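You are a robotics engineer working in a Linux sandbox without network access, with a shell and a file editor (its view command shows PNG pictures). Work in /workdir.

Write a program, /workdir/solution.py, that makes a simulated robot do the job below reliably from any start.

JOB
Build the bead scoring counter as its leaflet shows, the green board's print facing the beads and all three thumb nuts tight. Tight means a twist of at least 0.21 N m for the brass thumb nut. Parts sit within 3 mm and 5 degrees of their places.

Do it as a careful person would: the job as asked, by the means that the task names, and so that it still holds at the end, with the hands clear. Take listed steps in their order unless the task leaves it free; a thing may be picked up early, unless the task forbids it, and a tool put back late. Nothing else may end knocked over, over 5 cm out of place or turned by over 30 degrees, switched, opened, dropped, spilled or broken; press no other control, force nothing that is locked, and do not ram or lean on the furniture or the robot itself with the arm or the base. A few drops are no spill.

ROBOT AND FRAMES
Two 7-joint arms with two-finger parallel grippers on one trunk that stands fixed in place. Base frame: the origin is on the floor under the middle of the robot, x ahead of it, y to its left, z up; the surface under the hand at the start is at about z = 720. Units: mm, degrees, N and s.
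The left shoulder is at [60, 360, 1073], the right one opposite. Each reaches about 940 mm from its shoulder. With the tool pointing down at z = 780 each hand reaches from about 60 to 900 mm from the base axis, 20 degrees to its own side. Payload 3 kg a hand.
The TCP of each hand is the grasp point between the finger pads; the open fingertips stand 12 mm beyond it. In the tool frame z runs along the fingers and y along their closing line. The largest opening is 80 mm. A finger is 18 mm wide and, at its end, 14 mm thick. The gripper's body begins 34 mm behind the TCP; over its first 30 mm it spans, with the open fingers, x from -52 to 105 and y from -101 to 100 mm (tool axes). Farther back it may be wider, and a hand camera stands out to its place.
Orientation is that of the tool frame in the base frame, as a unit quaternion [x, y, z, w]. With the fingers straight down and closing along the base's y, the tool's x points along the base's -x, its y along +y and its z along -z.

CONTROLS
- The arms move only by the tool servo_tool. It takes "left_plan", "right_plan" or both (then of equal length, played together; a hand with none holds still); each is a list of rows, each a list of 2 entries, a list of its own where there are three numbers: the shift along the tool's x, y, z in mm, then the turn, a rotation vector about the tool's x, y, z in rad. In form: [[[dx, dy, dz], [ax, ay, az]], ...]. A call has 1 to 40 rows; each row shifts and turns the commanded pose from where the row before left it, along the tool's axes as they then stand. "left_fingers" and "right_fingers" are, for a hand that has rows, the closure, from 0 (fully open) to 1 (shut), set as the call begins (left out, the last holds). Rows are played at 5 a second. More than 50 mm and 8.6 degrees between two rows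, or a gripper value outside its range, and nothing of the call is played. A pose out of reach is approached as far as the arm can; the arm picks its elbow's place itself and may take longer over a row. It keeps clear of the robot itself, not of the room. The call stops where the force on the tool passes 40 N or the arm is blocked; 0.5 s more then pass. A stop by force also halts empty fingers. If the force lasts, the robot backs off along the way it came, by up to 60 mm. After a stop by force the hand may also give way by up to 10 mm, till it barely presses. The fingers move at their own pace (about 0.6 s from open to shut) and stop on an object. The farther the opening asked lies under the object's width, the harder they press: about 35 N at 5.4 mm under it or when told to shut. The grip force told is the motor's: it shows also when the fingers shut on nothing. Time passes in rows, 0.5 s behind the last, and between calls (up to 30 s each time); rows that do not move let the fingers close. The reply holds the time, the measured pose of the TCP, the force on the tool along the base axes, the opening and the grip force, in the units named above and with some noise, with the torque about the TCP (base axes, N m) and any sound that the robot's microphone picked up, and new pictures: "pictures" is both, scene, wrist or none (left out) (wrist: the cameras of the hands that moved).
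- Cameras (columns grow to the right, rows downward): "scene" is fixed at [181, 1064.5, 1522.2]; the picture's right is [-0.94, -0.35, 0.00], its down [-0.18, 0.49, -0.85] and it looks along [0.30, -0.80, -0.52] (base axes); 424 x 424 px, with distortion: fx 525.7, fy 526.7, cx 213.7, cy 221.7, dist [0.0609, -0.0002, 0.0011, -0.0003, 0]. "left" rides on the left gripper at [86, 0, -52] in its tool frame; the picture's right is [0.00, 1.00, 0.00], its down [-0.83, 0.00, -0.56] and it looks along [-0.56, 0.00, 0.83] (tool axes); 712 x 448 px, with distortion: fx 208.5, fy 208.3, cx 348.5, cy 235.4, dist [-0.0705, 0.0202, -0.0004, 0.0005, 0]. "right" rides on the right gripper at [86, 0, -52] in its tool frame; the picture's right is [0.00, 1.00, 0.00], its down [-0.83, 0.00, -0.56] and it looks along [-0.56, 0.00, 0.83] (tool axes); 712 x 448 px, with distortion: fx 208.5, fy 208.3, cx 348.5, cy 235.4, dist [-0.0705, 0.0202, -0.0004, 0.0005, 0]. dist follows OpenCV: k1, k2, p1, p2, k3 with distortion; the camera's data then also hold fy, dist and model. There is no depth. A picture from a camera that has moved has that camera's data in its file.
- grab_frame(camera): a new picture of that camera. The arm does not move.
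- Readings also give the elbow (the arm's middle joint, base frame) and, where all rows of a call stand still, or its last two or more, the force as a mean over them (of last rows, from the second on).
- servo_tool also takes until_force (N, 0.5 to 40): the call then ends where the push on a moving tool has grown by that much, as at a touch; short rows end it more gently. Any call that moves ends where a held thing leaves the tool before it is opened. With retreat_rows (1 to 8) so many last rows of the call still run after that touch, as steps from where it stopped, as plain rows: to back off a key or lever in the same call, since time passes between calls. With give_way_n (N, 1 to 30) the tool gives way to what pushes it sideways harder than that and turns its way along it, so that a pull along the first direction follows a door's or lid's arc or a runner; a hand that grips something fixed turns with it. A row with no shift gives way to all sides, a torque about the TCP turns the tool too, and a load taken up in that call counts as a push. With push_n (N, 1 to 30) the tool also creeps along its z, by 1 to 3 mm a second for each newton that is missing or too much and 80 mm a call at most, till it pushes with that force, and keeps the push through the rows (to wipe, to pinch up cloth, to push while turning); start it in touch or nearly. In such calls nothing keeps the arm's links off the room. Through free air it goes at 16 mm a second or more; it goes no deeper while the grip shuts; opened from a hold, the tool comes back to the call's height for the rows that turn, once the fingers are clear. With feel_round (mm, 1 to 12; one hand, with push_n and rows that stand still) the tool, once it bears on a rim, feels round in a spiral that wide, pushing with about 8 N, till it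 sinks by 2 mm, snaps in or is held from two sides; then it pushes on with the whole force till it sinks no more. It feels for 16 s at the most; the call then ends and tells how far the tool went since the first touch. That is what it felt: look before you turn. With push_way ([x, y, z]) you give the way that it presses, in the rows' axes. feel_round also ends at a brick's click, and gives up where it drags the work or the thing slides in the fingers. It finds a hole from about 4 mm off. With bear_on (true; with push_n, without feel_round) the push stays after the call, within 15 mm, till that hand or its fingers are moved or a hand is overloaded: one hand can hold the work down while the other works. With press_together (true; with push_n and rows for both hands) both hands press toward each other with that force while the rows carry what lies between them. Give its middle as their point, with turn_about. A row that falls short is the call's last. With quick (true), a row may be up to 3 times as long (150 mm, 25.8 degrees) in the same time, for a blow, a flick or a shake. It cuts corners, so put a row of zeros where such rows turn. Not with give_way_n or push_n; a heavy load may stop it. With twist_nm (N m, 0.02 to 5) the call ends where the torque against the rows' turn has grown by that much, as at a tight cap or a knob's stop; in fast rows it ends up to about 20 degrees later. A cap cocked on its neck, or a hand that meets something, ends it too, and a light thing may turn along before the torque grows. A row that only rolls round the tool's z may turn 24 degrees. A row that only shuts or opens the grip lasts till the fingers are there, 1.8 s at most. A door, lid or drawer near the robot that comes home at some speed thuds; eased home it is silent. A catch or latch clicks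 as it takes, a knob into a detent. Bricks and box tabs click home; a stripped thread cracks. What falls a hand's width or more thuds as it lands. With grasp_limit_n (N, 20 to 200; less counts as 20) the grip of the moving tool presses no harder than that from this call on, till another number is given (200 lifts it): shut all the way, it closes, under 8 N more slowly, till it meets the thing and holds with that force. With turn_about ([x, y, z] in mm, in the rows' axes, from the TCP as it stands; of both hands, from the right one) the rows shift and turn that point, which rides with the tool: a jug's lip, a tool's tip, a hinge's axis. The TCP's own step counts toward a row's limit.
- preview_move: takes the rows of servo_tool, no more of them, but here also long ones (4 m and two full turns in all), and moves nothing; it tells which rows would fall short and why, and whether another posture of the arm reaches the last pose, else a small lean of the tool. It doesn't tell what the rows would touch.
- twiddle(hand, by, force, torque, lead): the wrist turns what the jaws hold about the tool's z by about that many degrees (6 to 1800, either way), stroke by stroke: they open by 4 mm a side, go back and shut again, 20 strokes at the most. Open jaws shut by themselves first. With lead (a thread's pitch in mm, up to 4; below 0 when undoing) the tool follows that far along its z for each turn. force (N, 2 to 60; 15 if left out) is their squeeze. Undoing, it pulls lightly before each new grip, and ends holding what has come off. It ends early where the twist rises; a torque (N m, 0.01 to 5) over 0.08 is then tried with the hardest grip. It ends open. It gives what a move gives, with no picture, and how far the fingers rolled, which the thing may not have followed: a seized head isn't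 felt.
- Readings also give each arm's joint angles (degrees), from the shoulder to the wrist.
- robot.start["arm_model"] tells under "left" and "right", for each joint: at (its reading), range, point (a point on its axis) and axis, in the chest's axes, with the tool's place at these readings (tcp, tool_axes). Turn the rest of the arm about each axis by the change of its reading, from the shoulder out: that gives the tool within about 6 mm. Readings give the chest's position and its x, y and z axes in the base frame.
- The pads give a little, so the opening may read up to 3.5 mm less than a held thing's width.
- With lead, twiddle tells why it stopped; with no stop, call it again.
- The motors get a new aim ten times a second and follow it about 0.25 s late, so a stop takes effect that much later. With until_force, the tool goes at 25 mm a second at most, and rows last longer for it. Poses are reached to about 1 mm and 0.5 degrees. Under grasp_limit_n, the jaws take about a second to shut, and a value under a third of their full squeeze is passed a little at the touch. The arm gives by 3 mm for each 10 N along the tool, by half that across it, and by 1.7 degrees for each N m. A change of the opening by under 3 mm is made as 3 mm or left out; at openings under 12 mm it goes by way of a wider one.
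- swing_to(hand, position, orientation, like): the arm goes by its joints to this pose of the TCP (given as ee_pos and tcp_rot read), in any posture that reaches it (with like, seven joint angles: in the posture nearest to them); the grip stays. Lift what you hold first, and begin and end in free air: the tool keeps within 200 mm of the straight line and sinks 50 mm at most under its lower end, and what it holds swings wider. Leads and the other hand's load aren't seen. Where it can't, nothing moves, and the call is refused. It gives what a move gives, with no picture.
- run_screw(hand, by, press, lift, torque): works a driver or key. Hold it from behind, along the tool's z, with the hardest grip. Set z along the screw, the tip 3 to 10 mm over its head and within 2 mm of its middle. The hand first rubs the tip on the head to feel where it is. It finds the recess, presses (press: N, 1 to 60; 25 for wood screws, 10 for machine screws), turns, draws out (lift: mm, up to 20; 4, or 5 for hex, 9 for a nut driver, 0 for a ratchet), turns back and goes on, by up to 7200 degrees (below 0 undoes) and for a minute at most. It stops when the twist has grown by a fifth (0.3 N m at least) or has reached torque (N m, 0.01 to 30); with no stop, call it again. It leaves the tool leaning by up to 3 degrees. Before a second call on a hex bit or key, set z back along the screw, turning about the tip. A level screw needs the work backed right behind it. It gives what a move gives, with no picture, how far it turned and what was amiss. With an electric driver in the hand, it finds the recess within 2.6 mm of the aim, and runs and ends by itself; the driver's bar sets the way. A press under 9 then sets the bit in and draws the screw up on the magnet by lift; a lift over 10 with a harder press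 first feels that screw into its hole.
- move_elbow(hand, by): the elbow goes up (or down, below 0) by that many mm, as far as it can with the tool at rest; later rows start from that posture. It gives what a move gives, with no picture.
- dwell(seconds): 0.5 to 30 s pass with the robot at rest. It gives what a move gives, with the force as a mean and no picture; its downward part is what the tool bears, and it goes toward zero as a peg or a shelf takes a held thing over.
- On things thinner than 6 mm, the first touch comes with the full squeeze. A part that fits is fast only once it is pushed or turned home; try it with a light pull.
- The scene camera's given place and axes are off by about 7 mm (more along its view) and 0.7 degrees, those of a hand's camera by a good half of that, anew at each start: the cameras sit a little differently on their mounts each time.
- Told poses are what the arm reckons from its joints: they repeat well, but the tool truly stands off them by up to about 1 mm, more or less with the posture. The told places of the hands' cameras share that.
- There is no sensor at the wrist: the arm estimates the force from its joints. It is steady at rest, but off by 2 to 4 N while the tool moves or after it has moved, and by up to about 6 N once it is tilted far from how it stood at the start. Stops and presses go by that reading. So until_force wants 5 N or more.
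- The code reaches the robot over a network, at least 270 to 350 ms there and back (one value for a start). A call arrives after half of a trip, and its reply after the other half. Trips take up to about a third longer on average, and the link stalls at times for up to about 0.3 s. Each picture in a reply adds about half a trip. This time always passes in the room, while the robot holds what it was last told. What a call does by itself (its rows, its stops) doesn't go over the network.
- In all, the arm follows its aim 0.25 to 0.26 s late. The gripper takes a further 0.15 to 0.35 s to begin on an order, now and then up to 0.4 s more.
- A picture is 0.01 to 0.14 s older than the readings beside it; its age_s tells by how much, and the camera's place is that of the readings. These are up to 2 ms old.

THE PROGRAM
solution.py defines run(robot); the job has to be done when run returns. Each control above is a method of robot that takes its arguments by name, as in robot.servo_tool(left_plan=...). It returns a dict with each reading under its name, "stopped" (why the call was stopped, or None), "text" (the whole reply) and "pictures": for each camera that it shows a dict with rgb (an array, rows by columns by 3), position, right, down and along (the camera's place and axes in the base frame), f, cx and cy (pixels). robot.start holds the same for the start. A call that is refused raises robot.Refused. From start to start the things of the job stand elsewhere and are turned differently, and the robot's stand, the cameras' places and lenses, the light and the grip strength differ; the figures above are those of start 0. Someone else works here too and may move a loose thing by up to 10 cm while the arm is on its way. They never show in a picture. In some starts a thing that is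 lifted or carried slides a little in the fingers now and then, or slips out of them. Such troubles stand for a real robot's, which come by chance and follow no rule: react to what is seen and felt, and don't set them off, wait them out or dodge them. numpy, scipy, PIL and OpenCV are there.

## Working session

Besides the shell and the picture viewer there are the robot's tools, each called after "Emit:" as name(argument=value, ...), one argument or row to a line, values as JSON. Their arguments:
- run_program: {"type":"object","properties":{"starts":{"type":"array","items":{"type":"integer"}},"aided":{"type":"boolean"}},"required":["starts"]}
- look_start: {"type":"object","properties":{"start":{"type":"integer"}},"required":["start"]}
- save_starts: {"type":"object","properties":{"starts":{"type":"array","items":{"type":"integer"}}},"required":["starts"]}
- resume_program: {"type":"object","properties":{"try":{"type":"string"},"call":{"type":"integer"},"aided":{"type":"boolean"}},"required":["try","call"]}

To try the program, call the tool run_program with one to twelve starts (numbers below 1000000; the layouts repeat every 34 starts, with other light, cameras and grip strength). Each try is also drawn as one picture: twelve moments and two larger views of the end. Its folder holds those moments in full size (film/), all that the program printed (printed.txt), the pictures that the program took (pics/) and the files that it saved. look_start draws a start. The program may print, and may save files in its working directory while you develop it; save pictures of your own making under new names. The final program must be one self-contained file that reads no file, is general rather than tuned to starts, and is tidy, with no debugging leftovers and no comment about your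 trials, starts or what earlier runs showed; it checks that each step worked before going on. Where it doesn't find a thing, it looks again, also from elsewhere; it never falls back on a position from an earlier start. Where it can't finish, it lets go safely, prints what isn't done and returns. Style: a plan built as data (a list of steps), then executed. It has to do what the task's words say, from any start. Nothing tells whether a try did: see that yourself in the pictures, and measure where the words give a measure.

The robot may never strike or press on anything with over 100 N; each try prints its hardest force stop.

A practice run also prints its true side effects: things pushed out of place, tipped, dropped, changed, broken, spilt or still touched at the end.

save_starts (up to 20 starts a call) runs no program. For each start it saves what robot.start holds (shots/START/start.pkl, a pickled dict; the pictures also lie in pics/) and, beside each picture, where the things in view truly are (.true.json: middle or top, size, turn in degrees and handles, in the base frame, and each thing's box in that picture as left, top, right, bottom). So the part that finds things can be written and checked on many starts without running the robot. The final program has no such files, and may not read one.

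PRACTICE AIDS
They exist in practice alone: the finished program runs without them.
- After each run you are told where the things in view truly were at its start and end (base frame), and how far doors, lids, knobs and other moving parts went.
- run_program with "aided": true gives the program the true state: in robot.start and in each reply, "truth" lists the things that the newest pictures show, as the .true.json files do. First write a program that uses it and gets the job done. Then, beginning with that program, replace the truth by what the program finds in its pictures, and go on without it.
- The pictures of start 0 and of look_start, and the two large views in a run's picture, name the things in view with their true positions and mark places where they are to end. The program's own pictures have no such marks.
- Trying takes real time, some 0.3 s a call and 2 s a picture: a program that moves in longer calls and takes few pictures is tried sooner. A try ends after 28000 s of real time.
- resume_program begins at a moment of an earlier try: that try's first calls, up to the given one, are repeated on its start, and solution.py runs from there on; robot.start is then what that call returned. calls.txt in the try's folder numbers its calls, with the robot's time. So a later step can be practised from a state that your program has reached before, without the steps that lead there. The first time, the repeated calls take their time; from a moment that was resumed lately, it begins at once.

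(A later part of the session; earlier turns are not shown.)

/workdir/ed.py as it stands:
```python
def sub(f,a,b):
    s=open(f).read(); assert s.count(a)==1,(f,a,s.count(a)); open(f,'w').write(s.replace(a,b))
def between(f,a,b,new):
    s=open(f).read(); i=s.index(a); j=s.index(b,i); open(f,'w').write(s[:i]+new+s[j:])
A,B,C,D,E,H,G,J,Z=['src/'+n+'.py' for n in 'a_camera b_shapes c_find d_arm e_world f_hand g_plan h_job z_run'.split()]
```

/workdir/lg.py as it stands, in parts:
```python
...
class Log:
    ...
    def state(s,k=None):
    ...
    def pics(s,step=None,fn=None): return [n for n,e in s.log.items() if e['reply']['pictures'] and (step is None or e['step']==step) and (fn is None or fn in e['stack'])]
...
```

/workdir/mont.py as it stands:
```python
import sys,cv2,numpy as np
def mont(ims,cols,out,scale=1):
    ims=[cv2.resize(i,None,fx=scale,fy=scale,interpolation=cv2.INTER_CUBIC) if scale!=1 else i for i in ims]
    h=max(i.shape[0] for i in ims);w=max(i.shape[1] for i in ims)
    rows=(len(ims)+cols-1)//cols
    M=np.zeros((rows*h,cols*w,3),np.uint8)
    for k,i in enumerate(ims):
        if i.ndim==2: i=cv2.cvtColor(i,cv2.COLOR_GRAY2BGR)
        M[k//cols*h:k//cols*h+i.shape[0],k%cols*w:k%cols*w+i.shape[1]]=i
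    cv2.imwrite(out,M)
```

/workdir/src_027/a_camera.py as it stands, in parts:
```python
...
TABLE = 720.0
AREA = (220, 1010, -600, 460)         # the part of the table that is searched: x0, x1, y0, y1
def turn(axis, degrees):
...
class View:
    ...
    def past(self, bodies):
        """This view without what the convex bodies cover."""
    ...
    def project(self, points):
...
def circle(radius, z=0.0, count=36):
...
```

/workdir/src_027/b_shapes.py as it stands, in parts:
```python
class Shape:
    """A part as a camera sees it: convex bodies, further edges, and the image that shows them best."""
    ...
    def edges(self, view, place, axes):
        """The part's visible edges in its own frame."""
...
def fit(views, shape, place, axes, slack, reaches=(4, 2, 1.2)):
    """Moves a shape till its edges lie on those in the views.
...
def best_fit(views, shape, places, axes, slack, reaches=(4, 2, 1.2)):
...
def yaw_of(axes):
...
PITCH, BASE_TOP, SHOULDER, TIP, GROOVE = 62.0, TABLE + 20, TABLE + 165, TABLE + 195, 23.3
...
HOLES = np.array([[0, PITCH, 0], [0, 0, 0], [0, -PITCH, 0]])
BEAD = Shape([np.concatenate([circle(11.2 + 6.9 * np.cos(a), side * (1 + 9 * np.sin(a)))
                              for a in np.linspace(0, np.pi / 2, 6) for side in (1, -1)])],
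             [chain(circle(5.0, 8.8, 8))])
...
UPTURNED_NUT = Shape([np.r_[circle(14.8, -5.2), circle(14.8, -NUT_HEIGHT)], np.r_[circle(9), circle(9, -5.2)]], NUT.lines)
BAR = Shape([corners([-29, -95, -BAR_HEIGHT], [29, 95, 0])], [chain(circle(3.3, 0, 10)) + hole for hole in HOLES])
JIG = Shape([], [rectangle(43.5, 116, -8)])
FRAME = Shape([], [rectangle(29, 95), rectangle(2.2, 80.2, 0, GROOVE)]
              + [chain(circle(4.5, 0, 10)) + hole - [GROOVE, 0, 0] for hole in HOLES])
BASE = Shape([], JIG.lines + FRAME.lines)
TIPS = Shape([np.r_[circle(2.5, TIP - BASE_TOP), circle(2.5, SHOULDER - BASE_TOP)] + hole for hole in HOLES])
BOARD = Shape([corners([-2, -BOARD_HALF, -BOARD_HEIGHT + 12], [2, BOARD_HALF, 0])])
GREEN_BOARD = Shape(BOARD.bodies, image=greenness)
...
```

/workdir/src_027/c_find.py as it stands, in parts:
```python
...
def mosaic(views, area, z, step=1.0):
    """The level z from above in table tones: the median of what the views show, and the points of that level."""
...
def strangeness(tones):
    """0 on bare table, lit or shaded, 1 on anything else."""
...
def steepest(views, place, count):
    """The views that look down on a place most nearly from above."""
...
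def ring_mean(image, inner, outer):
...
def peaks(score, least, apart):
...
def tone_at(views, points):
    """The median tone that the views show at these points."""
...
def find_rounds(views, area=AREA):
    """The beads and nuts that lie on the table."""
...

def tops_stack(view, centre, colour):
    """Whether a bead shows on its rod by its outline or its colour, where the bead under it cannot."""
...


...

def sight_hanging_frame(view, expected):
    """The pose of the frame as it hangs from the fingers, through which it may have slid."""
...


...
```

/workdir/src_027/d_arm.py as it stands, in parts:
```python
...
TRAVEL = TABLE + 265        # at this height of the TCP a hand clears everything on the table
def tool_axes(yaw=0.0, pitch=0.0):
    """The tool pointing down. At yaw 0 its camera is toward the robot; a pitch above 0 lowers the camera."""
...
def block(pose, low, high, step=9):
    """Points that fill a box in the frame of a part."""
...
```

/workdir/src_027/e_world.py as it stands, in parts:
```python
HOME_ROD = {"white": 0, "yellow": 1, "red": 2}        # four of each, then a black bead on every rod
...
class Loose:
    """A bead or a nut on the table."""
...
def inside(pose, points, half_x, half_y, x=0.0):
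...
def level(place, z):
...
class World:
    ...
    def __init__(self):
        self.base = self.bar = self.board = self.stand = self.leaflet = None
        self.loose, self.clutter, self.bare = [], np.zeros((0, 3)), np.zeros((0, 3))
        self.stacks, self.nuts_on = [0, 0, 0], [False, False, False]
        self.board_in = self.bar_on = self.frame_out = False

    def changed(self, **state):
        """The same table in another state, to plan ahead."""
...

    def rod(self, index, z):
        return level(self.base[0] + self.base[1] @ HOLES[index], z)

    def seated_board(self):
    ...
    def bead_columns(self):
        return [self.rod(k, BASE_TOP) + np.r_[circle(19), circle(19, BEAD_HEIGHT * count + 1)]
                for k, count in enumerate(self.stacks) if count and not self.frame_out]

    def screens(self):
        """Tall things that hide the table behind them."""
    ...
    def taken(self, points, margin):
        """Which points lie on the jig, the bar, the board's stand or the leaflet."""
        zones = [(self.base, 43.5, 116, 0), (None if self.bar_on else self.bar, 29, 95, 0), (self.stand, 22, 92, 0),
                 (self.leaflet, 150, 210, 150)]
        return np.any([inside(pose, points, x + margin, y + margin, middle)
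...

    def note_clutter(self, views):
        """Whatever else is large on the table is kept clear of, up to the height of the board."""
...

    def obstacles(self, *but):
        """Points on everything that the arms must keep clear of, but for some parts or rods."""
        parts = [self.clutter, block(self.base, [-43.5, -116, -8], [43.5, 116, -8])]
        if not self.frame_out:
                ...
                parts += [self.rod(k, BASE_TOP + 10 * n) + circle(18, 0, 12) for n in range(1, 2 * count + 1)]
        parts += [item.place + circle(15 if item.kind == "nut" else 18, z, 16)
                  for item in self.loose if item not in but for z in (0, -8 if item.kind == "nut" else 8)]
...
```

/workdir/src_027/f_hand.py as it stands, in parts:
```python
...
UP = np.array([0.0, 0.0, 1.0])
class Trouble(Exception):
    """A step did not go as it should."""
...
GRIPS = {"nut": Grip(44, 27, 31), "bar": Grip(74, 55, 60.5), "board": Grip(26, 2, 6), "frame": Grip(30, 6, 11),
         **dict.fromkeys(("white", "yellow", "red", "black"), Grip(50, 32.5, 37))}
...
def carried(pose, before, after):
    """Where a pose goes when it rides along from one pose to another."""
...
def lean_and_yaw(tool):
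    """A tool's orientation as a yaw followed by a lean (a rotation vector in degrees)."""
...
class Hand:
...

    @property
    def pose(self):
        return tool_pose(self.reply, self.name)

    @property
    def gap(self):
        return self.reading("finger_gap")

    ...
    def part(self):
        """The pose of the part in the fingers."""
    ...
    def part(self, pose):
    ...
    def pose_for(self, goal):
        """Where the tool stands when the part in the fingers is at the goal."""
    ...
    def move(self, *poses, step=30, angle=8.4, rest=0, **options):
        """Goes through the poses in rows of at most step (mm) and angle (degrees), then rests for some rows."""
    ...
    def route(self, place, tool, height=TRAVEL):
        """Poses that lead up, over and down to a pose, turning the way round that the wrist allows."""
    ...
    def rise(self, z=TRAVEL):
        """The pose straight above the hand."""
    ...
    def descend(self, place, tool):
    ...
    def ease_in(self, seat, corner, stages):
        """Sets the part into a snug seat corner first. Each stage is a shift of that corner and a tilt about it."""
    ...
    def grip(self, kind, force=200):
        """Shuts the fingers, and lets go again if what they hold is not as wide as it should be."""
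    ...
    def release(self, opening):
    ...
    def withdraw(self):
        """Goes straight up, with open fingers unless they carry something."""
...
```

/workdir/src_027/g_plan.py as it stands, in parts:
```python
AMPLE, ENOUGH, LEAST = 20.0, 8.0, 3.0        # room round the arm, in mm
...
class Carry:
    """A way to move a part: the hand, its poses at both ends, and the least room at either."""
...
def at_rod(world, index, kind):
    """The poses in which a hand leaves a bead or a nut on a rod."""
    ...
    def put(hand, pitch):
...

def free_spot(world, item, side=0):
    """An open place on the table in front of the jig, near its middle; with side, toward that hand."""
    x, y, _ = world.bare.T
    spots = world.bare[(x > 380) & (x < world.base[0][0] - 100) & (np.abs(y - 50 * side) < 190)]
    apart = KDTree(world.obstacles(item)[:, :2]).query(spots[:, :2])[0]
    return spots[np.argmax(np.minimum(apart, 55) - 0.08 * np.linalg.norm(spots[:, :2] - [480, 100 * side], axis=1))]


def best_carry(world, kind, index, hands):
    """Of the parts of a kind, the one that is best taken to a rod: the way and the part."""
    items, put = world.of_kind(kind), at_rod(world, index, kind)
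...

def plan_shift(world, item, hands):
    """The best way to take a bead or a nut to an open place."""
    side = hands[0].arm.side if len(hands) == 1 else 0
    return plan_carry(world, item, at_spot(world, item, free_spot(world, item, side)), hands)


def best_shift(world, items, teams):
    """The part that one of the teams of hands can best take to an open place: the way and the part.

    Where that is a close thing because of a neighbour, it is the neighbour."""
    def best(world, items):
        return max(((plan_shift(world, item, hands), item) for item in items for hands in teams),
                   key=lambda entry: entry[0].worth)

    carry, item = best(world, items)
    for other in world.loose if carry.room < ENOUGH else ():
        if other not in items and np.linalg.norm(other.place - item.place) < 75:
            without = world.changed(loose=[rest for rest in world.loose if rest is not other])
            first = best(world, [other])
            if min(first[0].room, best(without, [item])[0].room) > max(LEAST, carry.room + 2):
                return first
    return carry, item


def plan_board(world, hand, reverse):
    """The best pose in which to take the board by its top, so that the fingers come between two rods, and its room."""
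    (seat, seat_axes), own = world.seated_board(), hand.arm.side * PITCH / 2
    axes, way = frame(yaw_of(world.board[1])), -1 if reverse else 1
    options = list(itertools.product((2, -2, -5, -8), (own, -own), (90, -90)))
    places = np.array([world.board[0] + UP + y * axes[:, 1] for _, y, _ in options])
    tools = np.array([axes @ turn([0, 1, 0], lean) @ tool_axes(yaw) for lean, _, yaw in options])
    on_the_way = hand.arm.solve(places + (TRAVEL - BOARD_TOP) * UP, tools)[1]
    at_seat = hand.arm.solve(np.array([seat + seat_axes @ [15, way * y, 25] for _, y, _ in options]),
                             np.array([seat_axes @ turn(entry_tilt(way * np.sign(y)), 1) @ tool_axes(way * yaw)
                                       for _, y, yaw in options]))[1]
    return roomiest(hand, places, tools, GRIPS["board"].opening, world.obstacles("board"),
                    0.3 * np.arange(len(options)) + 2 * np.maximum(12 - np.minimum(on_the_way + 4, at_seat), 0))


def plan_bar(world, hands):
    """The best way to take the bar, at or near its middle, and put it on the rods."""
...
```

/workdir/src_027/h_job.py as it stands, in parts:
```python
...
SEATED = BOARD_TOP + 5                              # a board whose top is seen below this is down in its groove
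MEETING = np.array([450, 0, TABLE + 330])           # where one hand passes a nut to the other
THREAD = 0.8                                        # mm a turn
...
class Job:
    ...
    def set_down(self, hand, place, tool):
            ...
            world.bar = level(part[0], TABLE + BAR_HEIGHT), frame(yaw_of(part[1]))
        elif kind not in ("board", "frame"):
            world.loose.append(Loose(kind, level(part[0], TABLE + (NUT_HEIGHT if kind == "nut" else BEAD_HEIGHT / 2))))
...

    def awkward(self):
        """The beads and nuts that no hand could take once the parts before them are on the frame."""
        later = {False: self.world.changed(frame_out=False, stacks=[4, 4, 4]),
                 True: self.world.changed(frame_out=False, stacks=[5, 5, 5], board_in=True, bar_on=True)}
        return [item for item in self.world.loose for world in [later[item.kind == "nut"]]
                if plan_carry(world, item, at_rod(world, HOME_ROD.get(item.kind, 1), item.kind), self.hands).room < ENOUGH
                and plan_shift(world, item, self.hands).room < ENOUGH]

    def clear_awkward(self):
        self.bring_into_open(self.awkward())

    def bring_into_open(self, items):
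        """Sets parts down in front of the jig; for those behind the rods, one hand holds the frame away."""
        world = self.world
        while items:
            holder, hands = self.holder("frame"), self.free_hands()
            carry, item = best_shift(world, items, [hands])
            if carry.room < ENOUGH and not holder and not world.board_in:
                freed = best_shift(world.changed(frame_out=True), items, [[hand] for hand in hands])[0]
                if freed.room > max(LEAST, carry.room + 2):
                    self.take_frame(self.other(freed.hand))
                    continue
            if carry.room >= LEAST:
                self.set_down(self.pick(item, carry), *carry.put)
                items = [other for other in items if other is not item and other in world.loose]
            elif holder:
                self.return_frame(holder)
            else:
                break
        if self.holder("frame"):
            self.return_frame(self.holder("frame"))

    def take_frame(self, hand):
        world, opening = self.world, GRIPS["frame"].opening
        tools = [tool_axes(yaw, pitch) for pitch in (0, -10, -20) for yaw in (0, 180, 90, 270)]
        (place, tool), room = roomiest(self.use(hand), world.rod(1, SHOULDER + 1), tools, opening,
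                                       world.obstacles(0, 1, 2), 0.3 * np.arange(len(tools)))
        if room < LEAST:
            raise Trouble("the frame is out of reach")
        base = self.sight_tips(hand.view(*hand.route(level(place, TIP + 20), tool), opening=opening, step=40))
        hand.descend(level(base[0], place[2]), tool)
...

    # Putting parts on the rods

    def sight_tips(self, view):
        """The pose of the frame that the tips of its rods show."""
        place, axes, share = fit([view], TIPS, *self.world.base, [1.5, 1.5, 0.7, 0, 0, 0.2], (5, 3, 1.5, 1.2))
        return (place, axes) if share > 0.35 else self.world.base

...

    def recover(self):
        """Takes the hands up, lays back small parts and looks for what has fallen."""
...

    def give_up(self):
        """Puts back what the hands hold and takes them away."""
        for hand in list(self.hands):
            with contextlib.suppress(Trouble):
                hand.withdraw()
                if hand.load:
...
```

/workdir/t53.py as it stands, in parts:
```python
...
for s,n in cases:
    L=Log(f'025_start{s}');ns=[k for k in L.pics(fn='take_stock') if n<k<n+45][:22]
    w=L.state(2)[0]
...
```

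View /workdir/v/a.png

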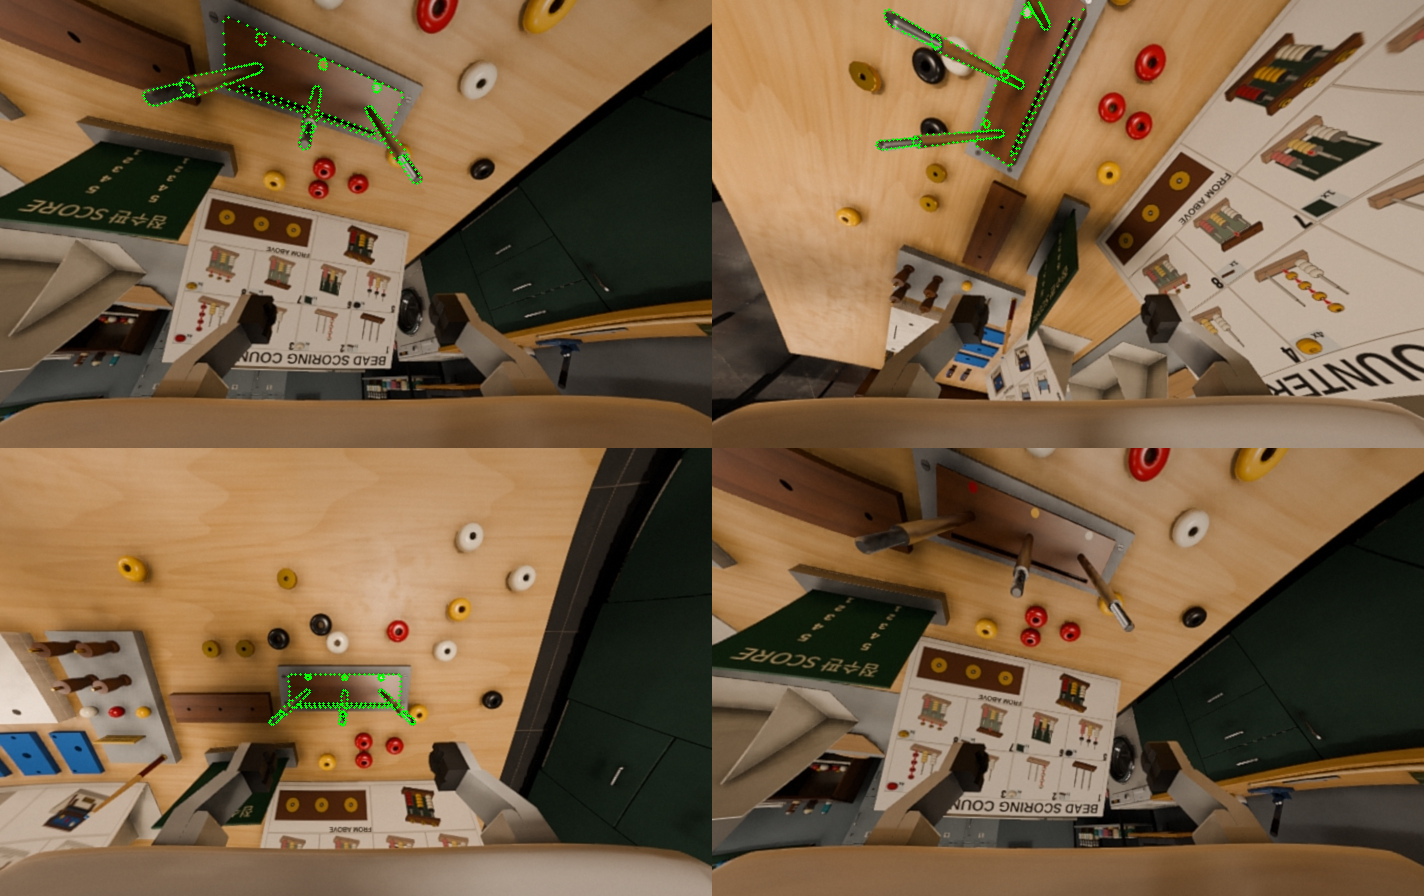

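```bash
cd /workdir && diff -r src src_027 && echo same && cat > e2.py <<'E'
from ed import *
sub(B,'''BOARD = Shape(''','''WHOLE_FRAME = Shape([np.r_[circle(4), circle(4, SHOULDER - BASE_TOP)] + hole for hole in HOLES] + TIPS.bodies,
                    FRAME.lines)
BOARD = Shape(''')
sub(C,'''def sight_hanging_frame(view, expected):''','''def find_frame(views, expected):
    """The frame near where it has left the fingers, upright or tilted on something; or None."""
    axes = frame(yaw_of(expected[1]))
    places = [level(expected[0], BASE_TOP + 4) + axes @ [x, y, 0] for x in range(-24, 25, 12) for y in (-14, 0, 14)]
    place, axes, _ = best_fit(views, FRAME, places, axes, [10, 10, 5, 3, 10, 8], (10, 6, 3, 1.5))
    tilts = [frame(yaw_of(axes)) @ turn([x, y, 0], 1) for x in (-4, 0, 4) for y in range(-21, 22, 3)]
    place, axes, share = max((fit(views, WHOLE_FRAME, place, tilt, [4, 4, 4, 3, 3, 2], (8, 5, 3, 1.5, 1.2))
                              for tilt in tilts), key=lambda result: result[2])
    return (place, axes) if share > 0.42 else None


def sight_hanging_frame(view, expected):''')
sub(E,'''        self.base = self.bar = self.board = self.stand = self.leaflet = None
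''','''        self.base = self.bar = self.board = self.stand = self.leaflet = None
        self.aside = None           # where the frame stands while it is out of its jig, which is at base
''')
sub(E,'''self.board_in = self.bar_on = self.frame_out = False''','''self.board_in = self.bar_on = self.frame_adrift = False''')
sub(E,'''    def rod(self, index, z):
        return level(self.base[0] + self.base[1] @ HOLES[index], z)
''','''    @property
    def frame(self):
        return self.aside or self.base

    def rod(self, index, z):
        return self.frame[0] + self.frame[1] @ (HOLES[index] + [0, 0, z - BASE_TOP])
''')
sub(E,''' if count and not self.frame_out]''',''' if count]''')
sub(E,'''        zones = [(self.base, 43.5, 116, 0), (None if self.bar_on else self.bar, 29, 95, 0), (self.stand, 22, 92, 0),
                 (self.leaflet, 150, 210, 150)]''','''        zones = [(self.base, 43.5, 116, 0), (self.aside, 29, 95, 0), (None if self.bar_on else self.bar, 29, 95, 0),
                 (self.stand, 22, 92, 0), (self.leaflet, 150, 210, 150)]''')
sub(E,'''Which points lie on the jig, the bar,''','''Which points lie on the jig, the frame, the bar,''')
between(E,'''        parts = [self.clutter, block(self.base''','''        parts += [item.place + circle''','''        parts = [self.clutter, block(self.base, [-43.5, -116, -8], [43.5, 116, -8]),
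                 block(self.frame, [-29, -95, 0], [29, 95, 0])]
        for k, count in enumerate(self.stacks):
            parts += [self.rod(k, z) + circle(4 if z < SHOULDER else 2.5, 0, 4)
                      for z in np.arange(TIP, BASE_TOP, -10) if k not in but]
            parts += [self.rod(k, BASE_TOP + 10 * n) + circle(18, 0, 12) for n in range(1, 2 * count + 1)]
''')
between(G,'''def free_spot(''','''def best_carry(''','''def free_spot(world, item, side=0):
    """An open place on the table in front of the jig, near its middle; with side, toward that hand."""
    x, y, _ = world.bare.T
    spots, points = world.bare[(x > 380) & (x < world.base[0][0] - 100) & (np.abs(y) < 260)], world.obstacles(item)
    apart, from_tall = (KDTree(some[:, :2]).query(spots[:, :2])[0] for some in (points, points[points[:, 2] > SHOULDER]))
    off_middle = np.linalg.norm(spots[:, :2] - [480, 100 * side], axis=1)
    return spots[np.argmax(np.minimum(apart, 55) + 0.5 * np.minimum(from_tall, 130) - 0.08 * off_middle)]


''')
between(G,'''def plan_shift(''','''def plan_board(''','''def plan_shift(world, item, hands):
    """The best way to take a bead or a nut to an open place."""
    return plan_carry(world, item, at_spot(world, item, free_spot(world, item)), hands)


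def best_shift(world, items, hands):
    """The part that is best taken to an open place: the way and the part.

    Where that is a close thing because of a neighbour, it is the neighbour."""
    def best(world, items):
        return max(((plan_shift(world, item, hands), item) for item in items), key=lambda entry: entry[0].worth)

    carry, item = best(world, items)
    for other in world.loose if carry.room < ENOUGH else ():
        if other not in items and np.linalg.norm(other.place - item.place) < 75:
            without = world.changed(loose=[rest for rest in world.loose if rest is not other])
            first = best(world, [other])
            if min(first[0].room, best(without, [item])[0].room) > max(LEAST, carry.room + 2):
                return first
    return carry, item


def plan_frame(world, goal, hands):
    """The best way to take the frame by its middle rod and carry it low to the goal."""
    best, obstacles, hold = Carry(), world.obstacles(0, 1, 2), np.array([0, 0, SHOULDER + 1 - BASE_TOP])
    for (rank, hand), pitch, yaw in itertools.product(enumerate(hands), (0, -10, -20), (0, 180, 90, 270)):
        start, end = ((place + axes @ hold, axes @ tool_axes(yaw, pitch)) for place, axes in (world.frame, goal))
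        room = hand.arm.room(np.linspace(start[0], end[0], 3), np.array([start[1], end[1], end[1]]),
                             GRIPS["frame"].opening, obstacles).min(initial=AMPLE)
        worth = room - rank - 0.15 * abs(pitch) - 2 * (yaw % 180 > 0)
        if worth > best.worth:
            best = Carry(hand, start, end, room, worth)
    return best


def places_aside(world):
    """Free places for the frame outside its jig, those first whose way is short and leads over few parts."""
    (home, axes), points = world.base, world.obstacles(0, 1, 2)
    spots = world.bare[world.bare[:, 0] < home[0] + 10]
    sole = block((np.zeros(3), axes), [-29, -95, 0], [29, 95, 0], 16)
    way = np.linspace(home, spots, 10)[:, :, None] + sole

    def distance(points, others):
        return KDTree(others[:, :2]).query(points[..., :2], distance_upper_bound=60)[0]

    tall = world.changed(stacks=[0, 0, 0]).obstacles(0, 1, 2)
    free = ((distance(way[-1], points).min(1) > 14) & (distance(way[-1], world.bare).max(1) < 55)
            & (distance(way, tall[tall[:, 2] > TABLE + 25]).min((0, 2)) > 30))
    over_parts = (distance(way, np.array([item.place for item in world.loose])).min(2) < 20).mean(0)
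    cost = np.linalg.norm(spots - home, axis=1) * (1 + 2 * over_parts)
    spots = spots[free][np.argsort(cost[free])]
    while len(spots):
        yield level(spots[0], BASE_TOP), axes
        spots = spots[np.linalg.norm(spots - spots[0], axis=1) > 70]


def plan_aside(world, items, hands):
    """Where to stand the frame so that it bars the way to the parts least, and the room that there is then."""
    best = None, -99.0
    for pose in itertools.islice(places_aside(world), 8):
        if best[1] < ENOUGH + 4 and plan_frame(world, pose, hands).room >= ENOUGH:
            moved = world.changed(aside=pose)
            rooms = [best_shift(moved, [item], hands)[0].room for item in items]
            room = min([room for room in rooms if room >= LEAST], default=-99.0) - 3 * sum(np.less(rooms, LEAST))
            best = max(best, (pose, room), key=lambda entry: entry[1])
    return best


''')
between(J,'''    def awkward(self):''','''    # Putting parts on the rods''','''    def awkward(self):
        """The beads and nuts that no hand could take once the parts before them are on the frame."""
        later = {False: self.world.changed(aside=None, stacks=[4, 4, 4]),
                 True: self.world.changed(aside=None, stacks=[5, 5, 5], board_in=True, bar_on=True)}
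        return [item for item in self.world.loose for world in [later[item.kind == "nut"]]
                if plan_carry(world, item, at_rod(world, HOME_ROD.get(item.kind, 1), item.kind), self.hands).room < ENOUGH
                and plan_shift(world, item, self.hands).room < ENOUGH]

    def clear_awkward(self):
        self.bring_into_open(self.awkward())

    def bring_into_open(self, items):
        """Sets parts down in front of the jig. For those behind the rods, the frame is stood aside meanwhile."""
        world = self.world
        while items:
            carry, item = best_shift(world, items, self.hands)
            if carry.room < ENOUGH and not world.aside and not world.board_in:
                pose, room = plan_aside(world, items, self.hands)
                if room > max(LEAST, carry.room + 2):
                    self.move_frame(pose)
                    continue
            if carry.room < LEAST:
                break
            self.set_down(self.pick(item, carry), *carry.put)
            items = [other for other in items if other is not item and other in world.loose]
        if world.aside:
            self.move_frame(world.base)

    def take_frame(self, goal):
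        world, opening = self.world, GRIPS["frame"].opening
        if world.frame_adrift:
            hand = self.use(self.hands[0])
            views = [hand.view(*hand.route(level(world.frame[0] + [x, y * hand.arm.side, 0], TRAVEL), tool_axes(yaw)))
                     for x, y, yaw in ((-30, 0, 0), (0, 70, 50 * hand.arm.side), (60, 0, -20 * hand.arm.side))]
            world.aside = find_frame([view.past(world.bead_columns()) for view in views], world.frame) or world.frame
        carry = plan_frame(world, goal, self.hands)
        if carry.room < LEAST:
            raise Trouble("the frame is out of reach")
        hand, (place, tool) = self.use(carry.hand), carry.pick
        seen = self.sight_tips(hand.view(*hand.route(place + 50 * world.frame[1][:, 2], tool), opening=opening, step=40))
        if seen is world.frame and world.frame_adrift:
            raise Trouble("the frame is not to be seen standing")
        hand.descend(place + (seen[0] - world.frame[0]) * [1, 1, 0], tool)
        world.aside, world.frame_adrift = world.frame, True
        hand.grip("frame")
        hand.carry("frame", world.frame)
        return hand

    def move_frame(self, goal):
        """Carries the frame low over the table, out of its jig or back into it."""
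        world, hand = self.world, self.take_frame(goal)
        load, lift = hand.load, FRAME_LIFT * UP
        try:
            hand.move(hand.rise(hand.aim[0][2] + 16), step=2)
            hand.move(hand.pose_for((level(hand.part[0], BASE_TOP) + lift, goal[1])), step=5, angle=2)
            hand.move(hand.pose_for((goal[0] + lift, goal[1])), step=10)
            if goal is world.base:
                self.seat_frame(hand)
            else:
                hand.move(hand.pose_for((goal[0] - 2 * UP, goal[1])), step=2, until_force=7)
        finally:
            world.aside = carried(load.part, load.tool, hand.pose)
        hand.release(GRIPS["frame"].opening)
        view = hand.view(hand.rise(TIP + 20)).past(world.bead_columns())
        place, axes, share = fit([view], WHOLE_FRAME, *goal, [2, 2, 0, 0, 0, 1])
        if share < 0.4:
            raise Trouble("the frame does not stand as it should")
        world.aside, world.frame_adrift = (place, axes), False
        if goal is world.base:
            world.aside, world.base = None, fit([view], BASE, *goal, [1, 1, 0, 0, 0, 0.3])[:2]

    def seat_frame(self, hand):
        """Eases the frame into its jig, a back corner first."""
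        place, axes = self.world.base
        for x, y in SEARCH[:7]:
            hand.part = sight_hanging_frame(hand.view(), hand.part)
            hand.move(hand.pose_for((place + 22 * UP, axes)), step=8)
            hand.ease_in((place + [x, y, 0], axes), (29, 95, -20), [
                ((-3, -3, 17), (-1.4, 4.5, 0)), ((-3, -3, 9), (-1.4, 4.5, 0)), ((2, 2, 9), (-1.4, 4.5, 0)),
                ((1.5, 1.5, 9), (0, 0, 0)), ((0, 0, -3), (0, 0, 0))])
            if hand.part[0][2] < BASE_TOP + 4:
                return
            hand.move(hand.rise(hand.aim[0][2] + 20), step=4)
        raise Trouble("the frame does not go back into the jig")

''')
sub(J,'''        place, axes, share = fit([view], TIPS, *self.world.base, [1.5, 1.5, 0.7, 0, 0, 0.2], (5, 3, 1.5, 1.2))
        return (place, axes) if share > 0.35 else self.world.base''','''        place, axes, share = fit([view], TIPS, *self.world.frame, [1.5, 1.5, 0.7, 0, 0, 0.2], (5, 3, 1.5, 1.2))
        return (place, axes) if share > 0.35 else self.world.frame''')
sub(J,'''        if self.holder("frame"):
            self.return_frame(self.holder("frame"))
        carry, item = best_carry''','''        if world.aside:
            self.move_frame(world.base)
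        carry, item = best_carry''')
sub(J,'''MEETING = ''','''FRAME_LIFT = 32                                     # the frame is carried just over the beads on the table
MEETING = ''')
between(J,'''    def recover(self):''','''    def give_up(self):''','''    def let_down_frame(self):
        """Stands a frame that is still in the fingers on whatever is under it."""
        hand = self.holder("frame")
        if hand:
            hand.move(hand.pose_for((level(hand.part[0], BASE_TOP - 2), hand.part[1])), step=2, until_force=7)
            self.world.aside = hand.part
            hand.release(GRIPS["frame"].opening)

    def recover(self):
        """Takes the hands up, lays back what they hold and looks for what has fallen."""
        self.let_down_frame()
        for hand in self.hands:
            hand.withdraw()
        for hand in self.hands:
            if hand.load and hand.load.kind != "board":
                self.set_down(hand, *hand.load.origin)
        if self.world.frame_adrift:
            self.move_frame(self.world.base)
        if self.world.leaflet:
            self.take_stock()

''')
sub(J,'''        """Puts back what the hands hold and takes them away."""
''','''        """Puts back what the hands hold and takes them away."""
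        with contextlib.suppress(Trouble):
            self.let_down_frame()
''')
sub(J,'''        elif kind not in ("board", "frame"):''','''        elif kind != "board":''')
E
python e2.py && cat dev.py | head -30 && cat > t57.py <<'E'
from lg import *
from multiprocessing import Pool
import types,time
W=pickle.load(open('worlds.pkl','rb'))
def f(k):
    run,w0,start=W[k];job=Job(types.SimpleNamespace(start=start));w=job.world;vars(w).update(vars(w0));t=time.process_time()
    items=job.awkward();out=[]
    while items:
        c,it=best_shift(w,items,job.hands)
        if c.room<ENOUGH and not w.aside:
            pose,room=plan_aside(w,items,job.hands)
            out.append(f'ASIDE {pose and (pose[0]-w.base[0]).round()} room {room:.1f} vs {c.room:.1f}')
            if room>max(LEAST,c.room+2):
                p=plan_frame(w,pose,job.hands);out.append(f'{p.hand.name} {p.room:.0f} {lean_and_yaw(p.pick[1])[1]:.0f}');w.aside=pose;continue
        if c.room<LEAST: out.append('STUCK');break
        out.append(f'{it.kind}{it.place[:2].round()} r{c.room:.1f}->{c.put[0][:2]}');it.place=level(c.put[0],it.place[2]);items=[i for i in items if i is not it]
    return k,round(time.process_time()-t),out
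with Pool(3) as P:
    for r in P.imap(f,[0,7,9,13,16,18,19,22,24,26,27,28]): print(*r)
E
time python t57.py
```

```text
sameTraceback (most recent call last):
  File "/workdir/e2.py", line 2, in <module>
    sub(B,'''BOARD = Shape(''','''WHOLE_FRAME = Shape([np.r_[circle(4), circle(4, SHOULDER - BASE_TOP)] + hole for hole in HOLES] + TIPS.bodies,
    ~~~^^^^^^^^^^^^^^^^^^^^^^^^^^^^^^^^^^^^^^^^^^^^^^^^^^^^^^^^^^^^^^^^^^^^^^^^^^^^^^^^^^^^^^^^^^^^^^^^^^^^^^^^^^^^^^^^^^^^^^^^^^^^^^^^^^^^^^^^^
                        FRAME.lines)
                        ^^^^^^^^^^^^
    BOARD = Shape(''')
    ^^^^^^^^^^^^^^^^^^
  File "/workdir/ed.py", line 2, in sub
    s=open(f).read(); assert s.count(a)==1,(f,a,s.count(a)); open(f,'w').write(s.replace(a,b))
                             ^^^^^^^^^^^^^
AssertionError: ('src/b_shapes.py', 'BOARD = Shape(', 2)
python3.13: can't open file '/workdir/t57.py': [Errno 2] No such file or directory

real	0m0.017s
user	0m0.016s
sys	0m0.000s
```

```bash
cd /workdir && python - <<'E'
s=open('e2.py').read()
s=s.replace("""sub(B,'''BOARD = Shape(''','''WHOLE""","""sub(B,'''BOARD = Shape([corners''','''WHOLE""").replace("""BOARD = Shape(''')""","""BOARD = Shape([corners''')""")
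open('e2.py','w').write(s)
E
python e2.py; cat dev.py | head -30; cat > t57.py <<'E'
from lg import *
from multiprocessing import Pool
import types,time
W=pickle.load(open('worlds.pkl','rb'))
def f(k):
    run,w0,start=W[k];job=Job(types.SimpleNamespace(start=start));w=job.world;vars(w).update(vars(w0));t=time.process_time()
    items=job.awkward();out=[]
    while items:
        c,it=best_shift(w,items,job.hands)
        if c.room<ENOUGH and not w.aside:
            pose,room=plan_aside(w,items,job.hands)
            out.append(f'ASIDE {pose and (pose[0]-w.base[0]).round()} room {room:.1f} vs {c.room:.1f}')
            if room>max(LEAST,c.room+2):
                p=plan_frame(w,pose,job.hands);out.append(f'{p.hand.name} {p.room:.0f} {lean_and_yaw(p.pick[1])[1]:.0f}');w.aside=pose;continue
        if c.room<LEAST: out.append('STUCK');break
        out.append(f'{it.kind}{it.place[:2].round()} r{c.room:.1f}->{c.put[0][:2]}');it.place=level(c.put[0],it.place[2]);items=[i for i in items if i is not it]
    return k,round(time.process_time()-t),out
with Pool(3) as P:
    for r in P.imap(f,[0,7,9,13,16,18,19,22,24,26,27,28]): print(*r,flush=True)
E
time python t57.py
```

```text
import glob
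for f in sorted(glob.glob('src/*.py')): exec(compile(open(f).read(),f,'exec'))
from data import *
from mont import mont
import sys,time
np.set_printoptions(precision=2,suppress=True,linewidth=170)
M=pickle.load(open('mounts.pkl','rb'))
def views(s): return [View(r,h,M[s,h]) for h,r in survey(s)]
def tonepic(t): return np.clip(128+t[::-1,::-1]*[80,250,200],0,255).astype(np.uint8)[...,::-1].copy()
def draw(v,uvs,c,half=50,sc=6,txt=''):
    c=np.round(c).astype(int);im=cv2.getRectSubPix(v.rgb.astype(np.uint8),(2*half+1,2*half+1),(float(c[0]),float(c[1])))
    im=cv2.resize((255*(im/255.)**.7).astype(np.uint8)[...,::-1],None,fx=sc,fy=sc,interpolation=cv2.INTER_CUBIC)
    for uv,col in zip(uvs,((0,255,0),(255,0,255),(255,255,0),(0,0,255))):
        for p in uv.reshape(-1,2): cv2.circle(im,tuple(np.round(((p-c+half+.5)*sc-.5)).astype(int).tolist()),1,col,-1)
    im=im[::-1,::-1].copy();cv2.putText(im,txt,(3,14),0,.45,(255,0,0),1);return im
0 28 ['white[750.   0.] r12.9->[460. -20.]', 'ASIDE [-230.  188.   -0.] room 20.0 vs 0.2', 'left 20 -0', 'nut[808. -57.] r20.0->[420. -80.]']
7 29 ['ASIDE [-259. -232.    0.] room 20.0 vs -2.7', 'right 20 -0', 'nut[790. -23.] r20.0->[440.  40.]', 'yellow[848. -50.] r20.0->[400. -20.]']
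9 23 ['ASIDE [-230.  -33.   -0.] room 20.0 vs -2.0', 'left 20 -0', 'white[841. -99.] r20.0->[460.  80.]']
13 26 ['ASIDE [-240.   68.    0.] room 18.6 vs 3.2', 'left 20 -0', 'red[770. -20.] r18.6->[ 480. -140.]']
16 29 ['ASIDE [-240.   79.   -0.] room 18.9 vs 3.9', 'left 20 -0', 'white[ 782. -108.] r20.0->[ 400. -140.]', 'yellow[862. -41.] r17.1->[ 400. -220.]']
18 26 ['ASIDE [-270.  -61.    0.] room 12.3 vs -2.7', 'left 20 -0', 'white[844.  33.] r12.3->[500. 100.]']
19 33 ['ASIDE [-170. -143.   -0.] room 17.2 vs 6.4', 'right 20 0', 'yellow[ 835. -101.] r17.2->[400. -20.]', 'red[811. -32.] r20.0->[460. 120.]']
22 54 ['nut[766. -17.] r8.2->[460.   0.]', 'ASIDE [-250.    8.    0.] room 9.7 vs -2.7', 'left 20 -0', 'white[828.  31.] r9.7->[540.  60.]']
24 20 ['ASIDE [-230. -122.    0.] room 19.8 vs 3.8', 'left 20 -0', 'red[ 820. -101.] r19.8->[540.  80.]']
26 30 ['ASIDE [-160.  128.    0.] room 19.6 vs 6.5', 'left 20 -0', 'yellow[665. -37.] r19.6->[460. -60.]', 'white[781.  25.] r19.7->[500. -40.]']
27 45 ['ASIDE [ -30. -231.    0.] room 12.0 vs 6.6', 'right 20 -0', 'black[726.  32.] r20.0->[440.   0.]', 'black[837.  -2.] r18.9->[480. -80.]', 'yellow[ 773. -111.] r12.0->[420.  80.]']
28 28 ['ASIDE [-180.   38.    0.] room 17.7 vs 4.5', 'left 20 0', 'red[770.   5.] r17.7->[ 440. -200.]']
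real	3m10.640s
user	6m11.307s
sys	0m0.492s
```

```bash
cd /workdir && cat > e3.py <<'E'
from ed import *
sub(B,'''BAR = Shape(''','''# A part that has fallen may lie any way round. These outlines have their origin in the middle of the widest part.
FALLEN_BEAD = Shape(BEAD.bodies)
FALLEN_NUT = Shape([np.r_[circle(14.8, 4.4), circle(14.8, -4.4), circle(8, -9.6)]])
BAR = Shape(''')
sub(C,'''def tops_stack(''','''def coloured_like(tones, kind):
    light, red, yellow = np.moveaxis(tones, -1, 0)
    if kind in ("yellow", "nut"):
        return (yellow + 0.5 * light > 0.12) & (red < 0.3) | (light > 0.25) & (kind == "nut")
    return {"white": (light > -0.15) & (2 * red + yellow < -0.2), "red": red > 0.5,
            "black": (light < -0.85) & (red > -0.27) & (red < 0.08)}[kind]


def fit_fallen(views, kind, spot, axes=None):
    """A bead or a nut near a spot that may lie any way round and on top of something: place, axes and share."""
    ways = [frame(yaw) @ turn([0, 1, 0], tilt) for tilt in (25, 70, 110, 155)[:4 if kind == "nut" else 2]
            for yaw in range(0, 360, 60)]
    return max((fit(views, FALLEN_NUT if kind == "nut" else FALLEN_BEAD, spot, way, [6, 6, 6, 25, 25, 0],
                    (7, 4, 2.5, 1.5, 1.2)) for way in (ways if axes is None else [axes])), key=lambda result: result[2])


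def find_fallen(views, kind, levels, unknown):
    """The pose of a part that has fallen on edge, aslant or onto something; or None.

    unknown tells which points are not yet accounted for."""
    found = []
    for z in levels:
        tones, grid = mosaic(views, AREA, z, 2.0)
        for image in (coloured_like(tones, kind), strangeness(tones))[:2 if z < BASE_TOP else 1]:
            blobs = cv2.GaussianBlur(ring_mean(image, 0, 6) - ring_mean(image, 12, 15), None, 1.5) * unknown(grid)
            for spot in sorted(peaks(blobs, 0.2, 8), key=lambda spot: -blobs[spot])[:4]:
                near = steepest(views, grid[spot], 4)
                place, axes, share = fit_fallen(near, kind, grid[spot])
                if unknown(place) and coloured_like(tone_at(near, place + circle(7)), kind):
                    found.append((share, place, axes))
    return sorted(found, key=lambda entry: -entry[0])


def tops_stack(''')
sub(E,'''    def note_clutter(''','''    def unknown(self, points):
        """Which points lie over the table and away from the beads and nuts that are known."""
        known = [item.place for item in self.loose] + [self.rod(k, TABLE) for k in range(3) if self.stacks[k]]
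        from_bare, from_known = (KDTree(np.reshape(some, (-1, 3))[:, :2]).query(points[..., :2])[0]
                                 for some in (self.bare, known))
        return (from_bare < 70) & (from_known > 16) & ~inside(self.leaflet, points, 150, 210, 150)

    def note_clutter(''')
E
python e3.py; cat > t58.py <<'E'
from lg import *
from multiprocessing import Pool
cases=[('027_start57',None,'black')]+[(f'025_start{s}',n,k) for s,n,k in ((36,170,'nut'),(36,212,'red'),(35,175,'yellow'),(35,175,'nut'),(39,205,'nut'),(40,22,'nut'),(40,206,'nut'),(40,247,'black'),(40,289,'nut'),(42,53,'white'),(42,181,'nut'),(46,50,'nut'),(46,92,'red'),(46,328,'yellow'))]
def f(c):
    run,n,kind=c;L=Log(run)
    ns=[k for k in L.pics(fn='take_stock') if n<k<n+45][:14] if n else L.pics(fn='take_stock')[-22:-8]
    w=L.state(2 if n else None)[0]
    vs=[L.view(k).past(w.screens()) for k in ns]
    w.loose=[Loose(k,p) for k,p,s in find_rounds(vs) if s>.55 and not w.taken(p,0)]
    t=time.process_time();R=find_fallen(vs,kind,(TABLE+15,TABLE+30),w.unknown);ims=[]
    for s,p,a in R[:1]:
        for v in steepest(vs,p,2):
            sh=FALLEN_NUT if kind=='nut' else FALLEN_BEAD
            ims.append(draw(v,[v.project(p+sh.edges(v,p,a).mean(1)@a.T)],v.project(p),24,3,f'{run[9:]}:{n} {s:.2f}'))
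    return c,round(time.process_time()-t),[(round(s,2),p.round().tolist(),a[:,2].round(2).tolist()) for s,p,a in R[:3]],ims
ims=[]
with Pool(3) as P:
    for c,t,r,im in P.imap(f,cases): print(c,t,r,flush=True);ims+=im
mont(ims,8,'v/a.png',1)
E
time python t58.py
```

```text
('027_start57', None, 'black') 4 [(0.92, [807.0, -74.0, 737.0], [0.87, 0.49, 0.1]), (0.91, [807.0, -74.0, 737.0], [0.87, 0.49, 0.1]), (0.89, [806.0, -74.0, 739.0], [-0.84, -0.53, -0.09])]
('025_start36', 170, 'nut') 8 [(0.72, [599.0, -60.0, 750.0], [0.18, -0.42, 0.89]), (0.69, [601.0, -60.0, 744.0], [-0.89, 0.17, 0.42]), (0.38, [370.0, -222.0, 747.0], [0.51, -0.77, -0.38])]
('025_start36', 212, 'red') 5 [(0.79, [425.0, -436.0, 737.0], [0.12, -0.99, 0.07]), (0.78, [424.0, -436.0, 737.0], [0.06, -0.99, 0.09]), (0.78, [424.0, -437.0, 737.0], [0.02, 1.0, -0.05])]
('025_start35', 175, 'yellow') 4 [(0.92, [610.0, -165.0, 751.0], [0.42, -0.01, 0.91]), (0.87, [610.0, -166.0, 751.0], [0.3, -0.3, 0.91]), (0.37, [463.0, -360.0, 749.0], [-0.57, 0.16, 0.81])]
('025_start35', 175, 'nut') 7 [(0.58, [608.0, -171.0, 755.0], [0.32, 0.75, -0.58]), (0.45, [611.0, -170.0, 737.0], [-0.31, 0.71, 0.63]), (0.35, [466.0, -357.0, 751.0], [-0.58, 0.02, 0.81])]
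('025_start39', 205, 'nut') 7 [(0.66, [538.0, -71.0, 734.0], [-0.99, -0.14, -0.01]), (0.34, [355.0, -136.0, 747.0], [-0.53, -0.82, -0.18])]
('025_start40', 22, 'nut') 7 [(0.8, [597.0, -274.0, 728.0], [0.37, 0.21, -0.91]), (0.78, [599.0, -274.0, 726.0], [-0.01, -0.04, 1.0]), (0.25, [257.0, 286.0, 731.0], [-0.5, 0.82, 0.28])]
('025_start40', 206, 'nut') 7 [(0.86, [681.0, 17.0, 732.0], [0.26, 0.72, -0.65]), (0.86, [681.0, 17.0, 732.0], [0.26, 0.72, -0.65]), (0.47, [680.0, 16.0, 746.0], [-0.1, -0.61, -0.79])]
('025_start40', 247, 'black') 4 [(0.87, [666.0, 49.0, 736.0], [-0.73, 0.33, 0.6]), (0.87, [666.0, 49.0, 735.0], [-0.74, 0.29, 0.61]), (0.87, [666.0, 49.0, 735.0], [-0.74, 0.29, 0.61])]
('025_start40', 289, 'nut') 6 [(0.82, [685.0, -190.0, 742.0], [-0.53, -0.06, -0.85]), (0.81, [685.0, -190.0, 743.0], [-0.5, 0.02, -0.87]), (0.7, [683.0, 19.0, 732.0], [0.32, 0.63, -0.71])]
('025_start42', 53, 'white') 4 [(0.9, [600.0, 74.0, 750.0], [-0.07, 0.09, 0.99]), (0.9, [600.0, 74.0, 750.0], [-0.08, 0.02, 1.0]), (0.43, [744.0, -151.0, 734.0], [-0.97, -0.22, 0.1])]
('025_start42', 181, 'nut') 7 [(0.37, [821.0, 276.0, 748.0], [-0.13, -0.25, -0.96])]
('025_start46', 50, 'nut') 8 [(0.54, [573.0, 12.0, 750.0], [-0.3, -0.44, 0.85]), (0.54, [573.0, 13.0, 751.0], [-0.43, 0.28, -0.86]), (0.28, [825.0, -71.0, 734.0], [0.95, -0.04, -0.31])]
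('025_start46', 92, 'red') 4 [(0.75, [600.0, -51.0, 752.0], [-0.08, 0.17, 0.98]), (0.7, [599.0, -51.0, 751.0], [0.39, 0.13, 0.91])]
('025_start46', 328, 'yellow') 4 [(0.83, [576.0, -72.0, 757.0], [-0.87, -0.15, 0.48]), (0.52, [580.0, -73.0, 747.0], [0.3, 0.31, 0.9]), (0.45, [577.0, 12.0, 750.0], [-0.18, -0.88, 0.44])]
real	1m48.940s
user	3m30.362s
sys	0m1.463s
```

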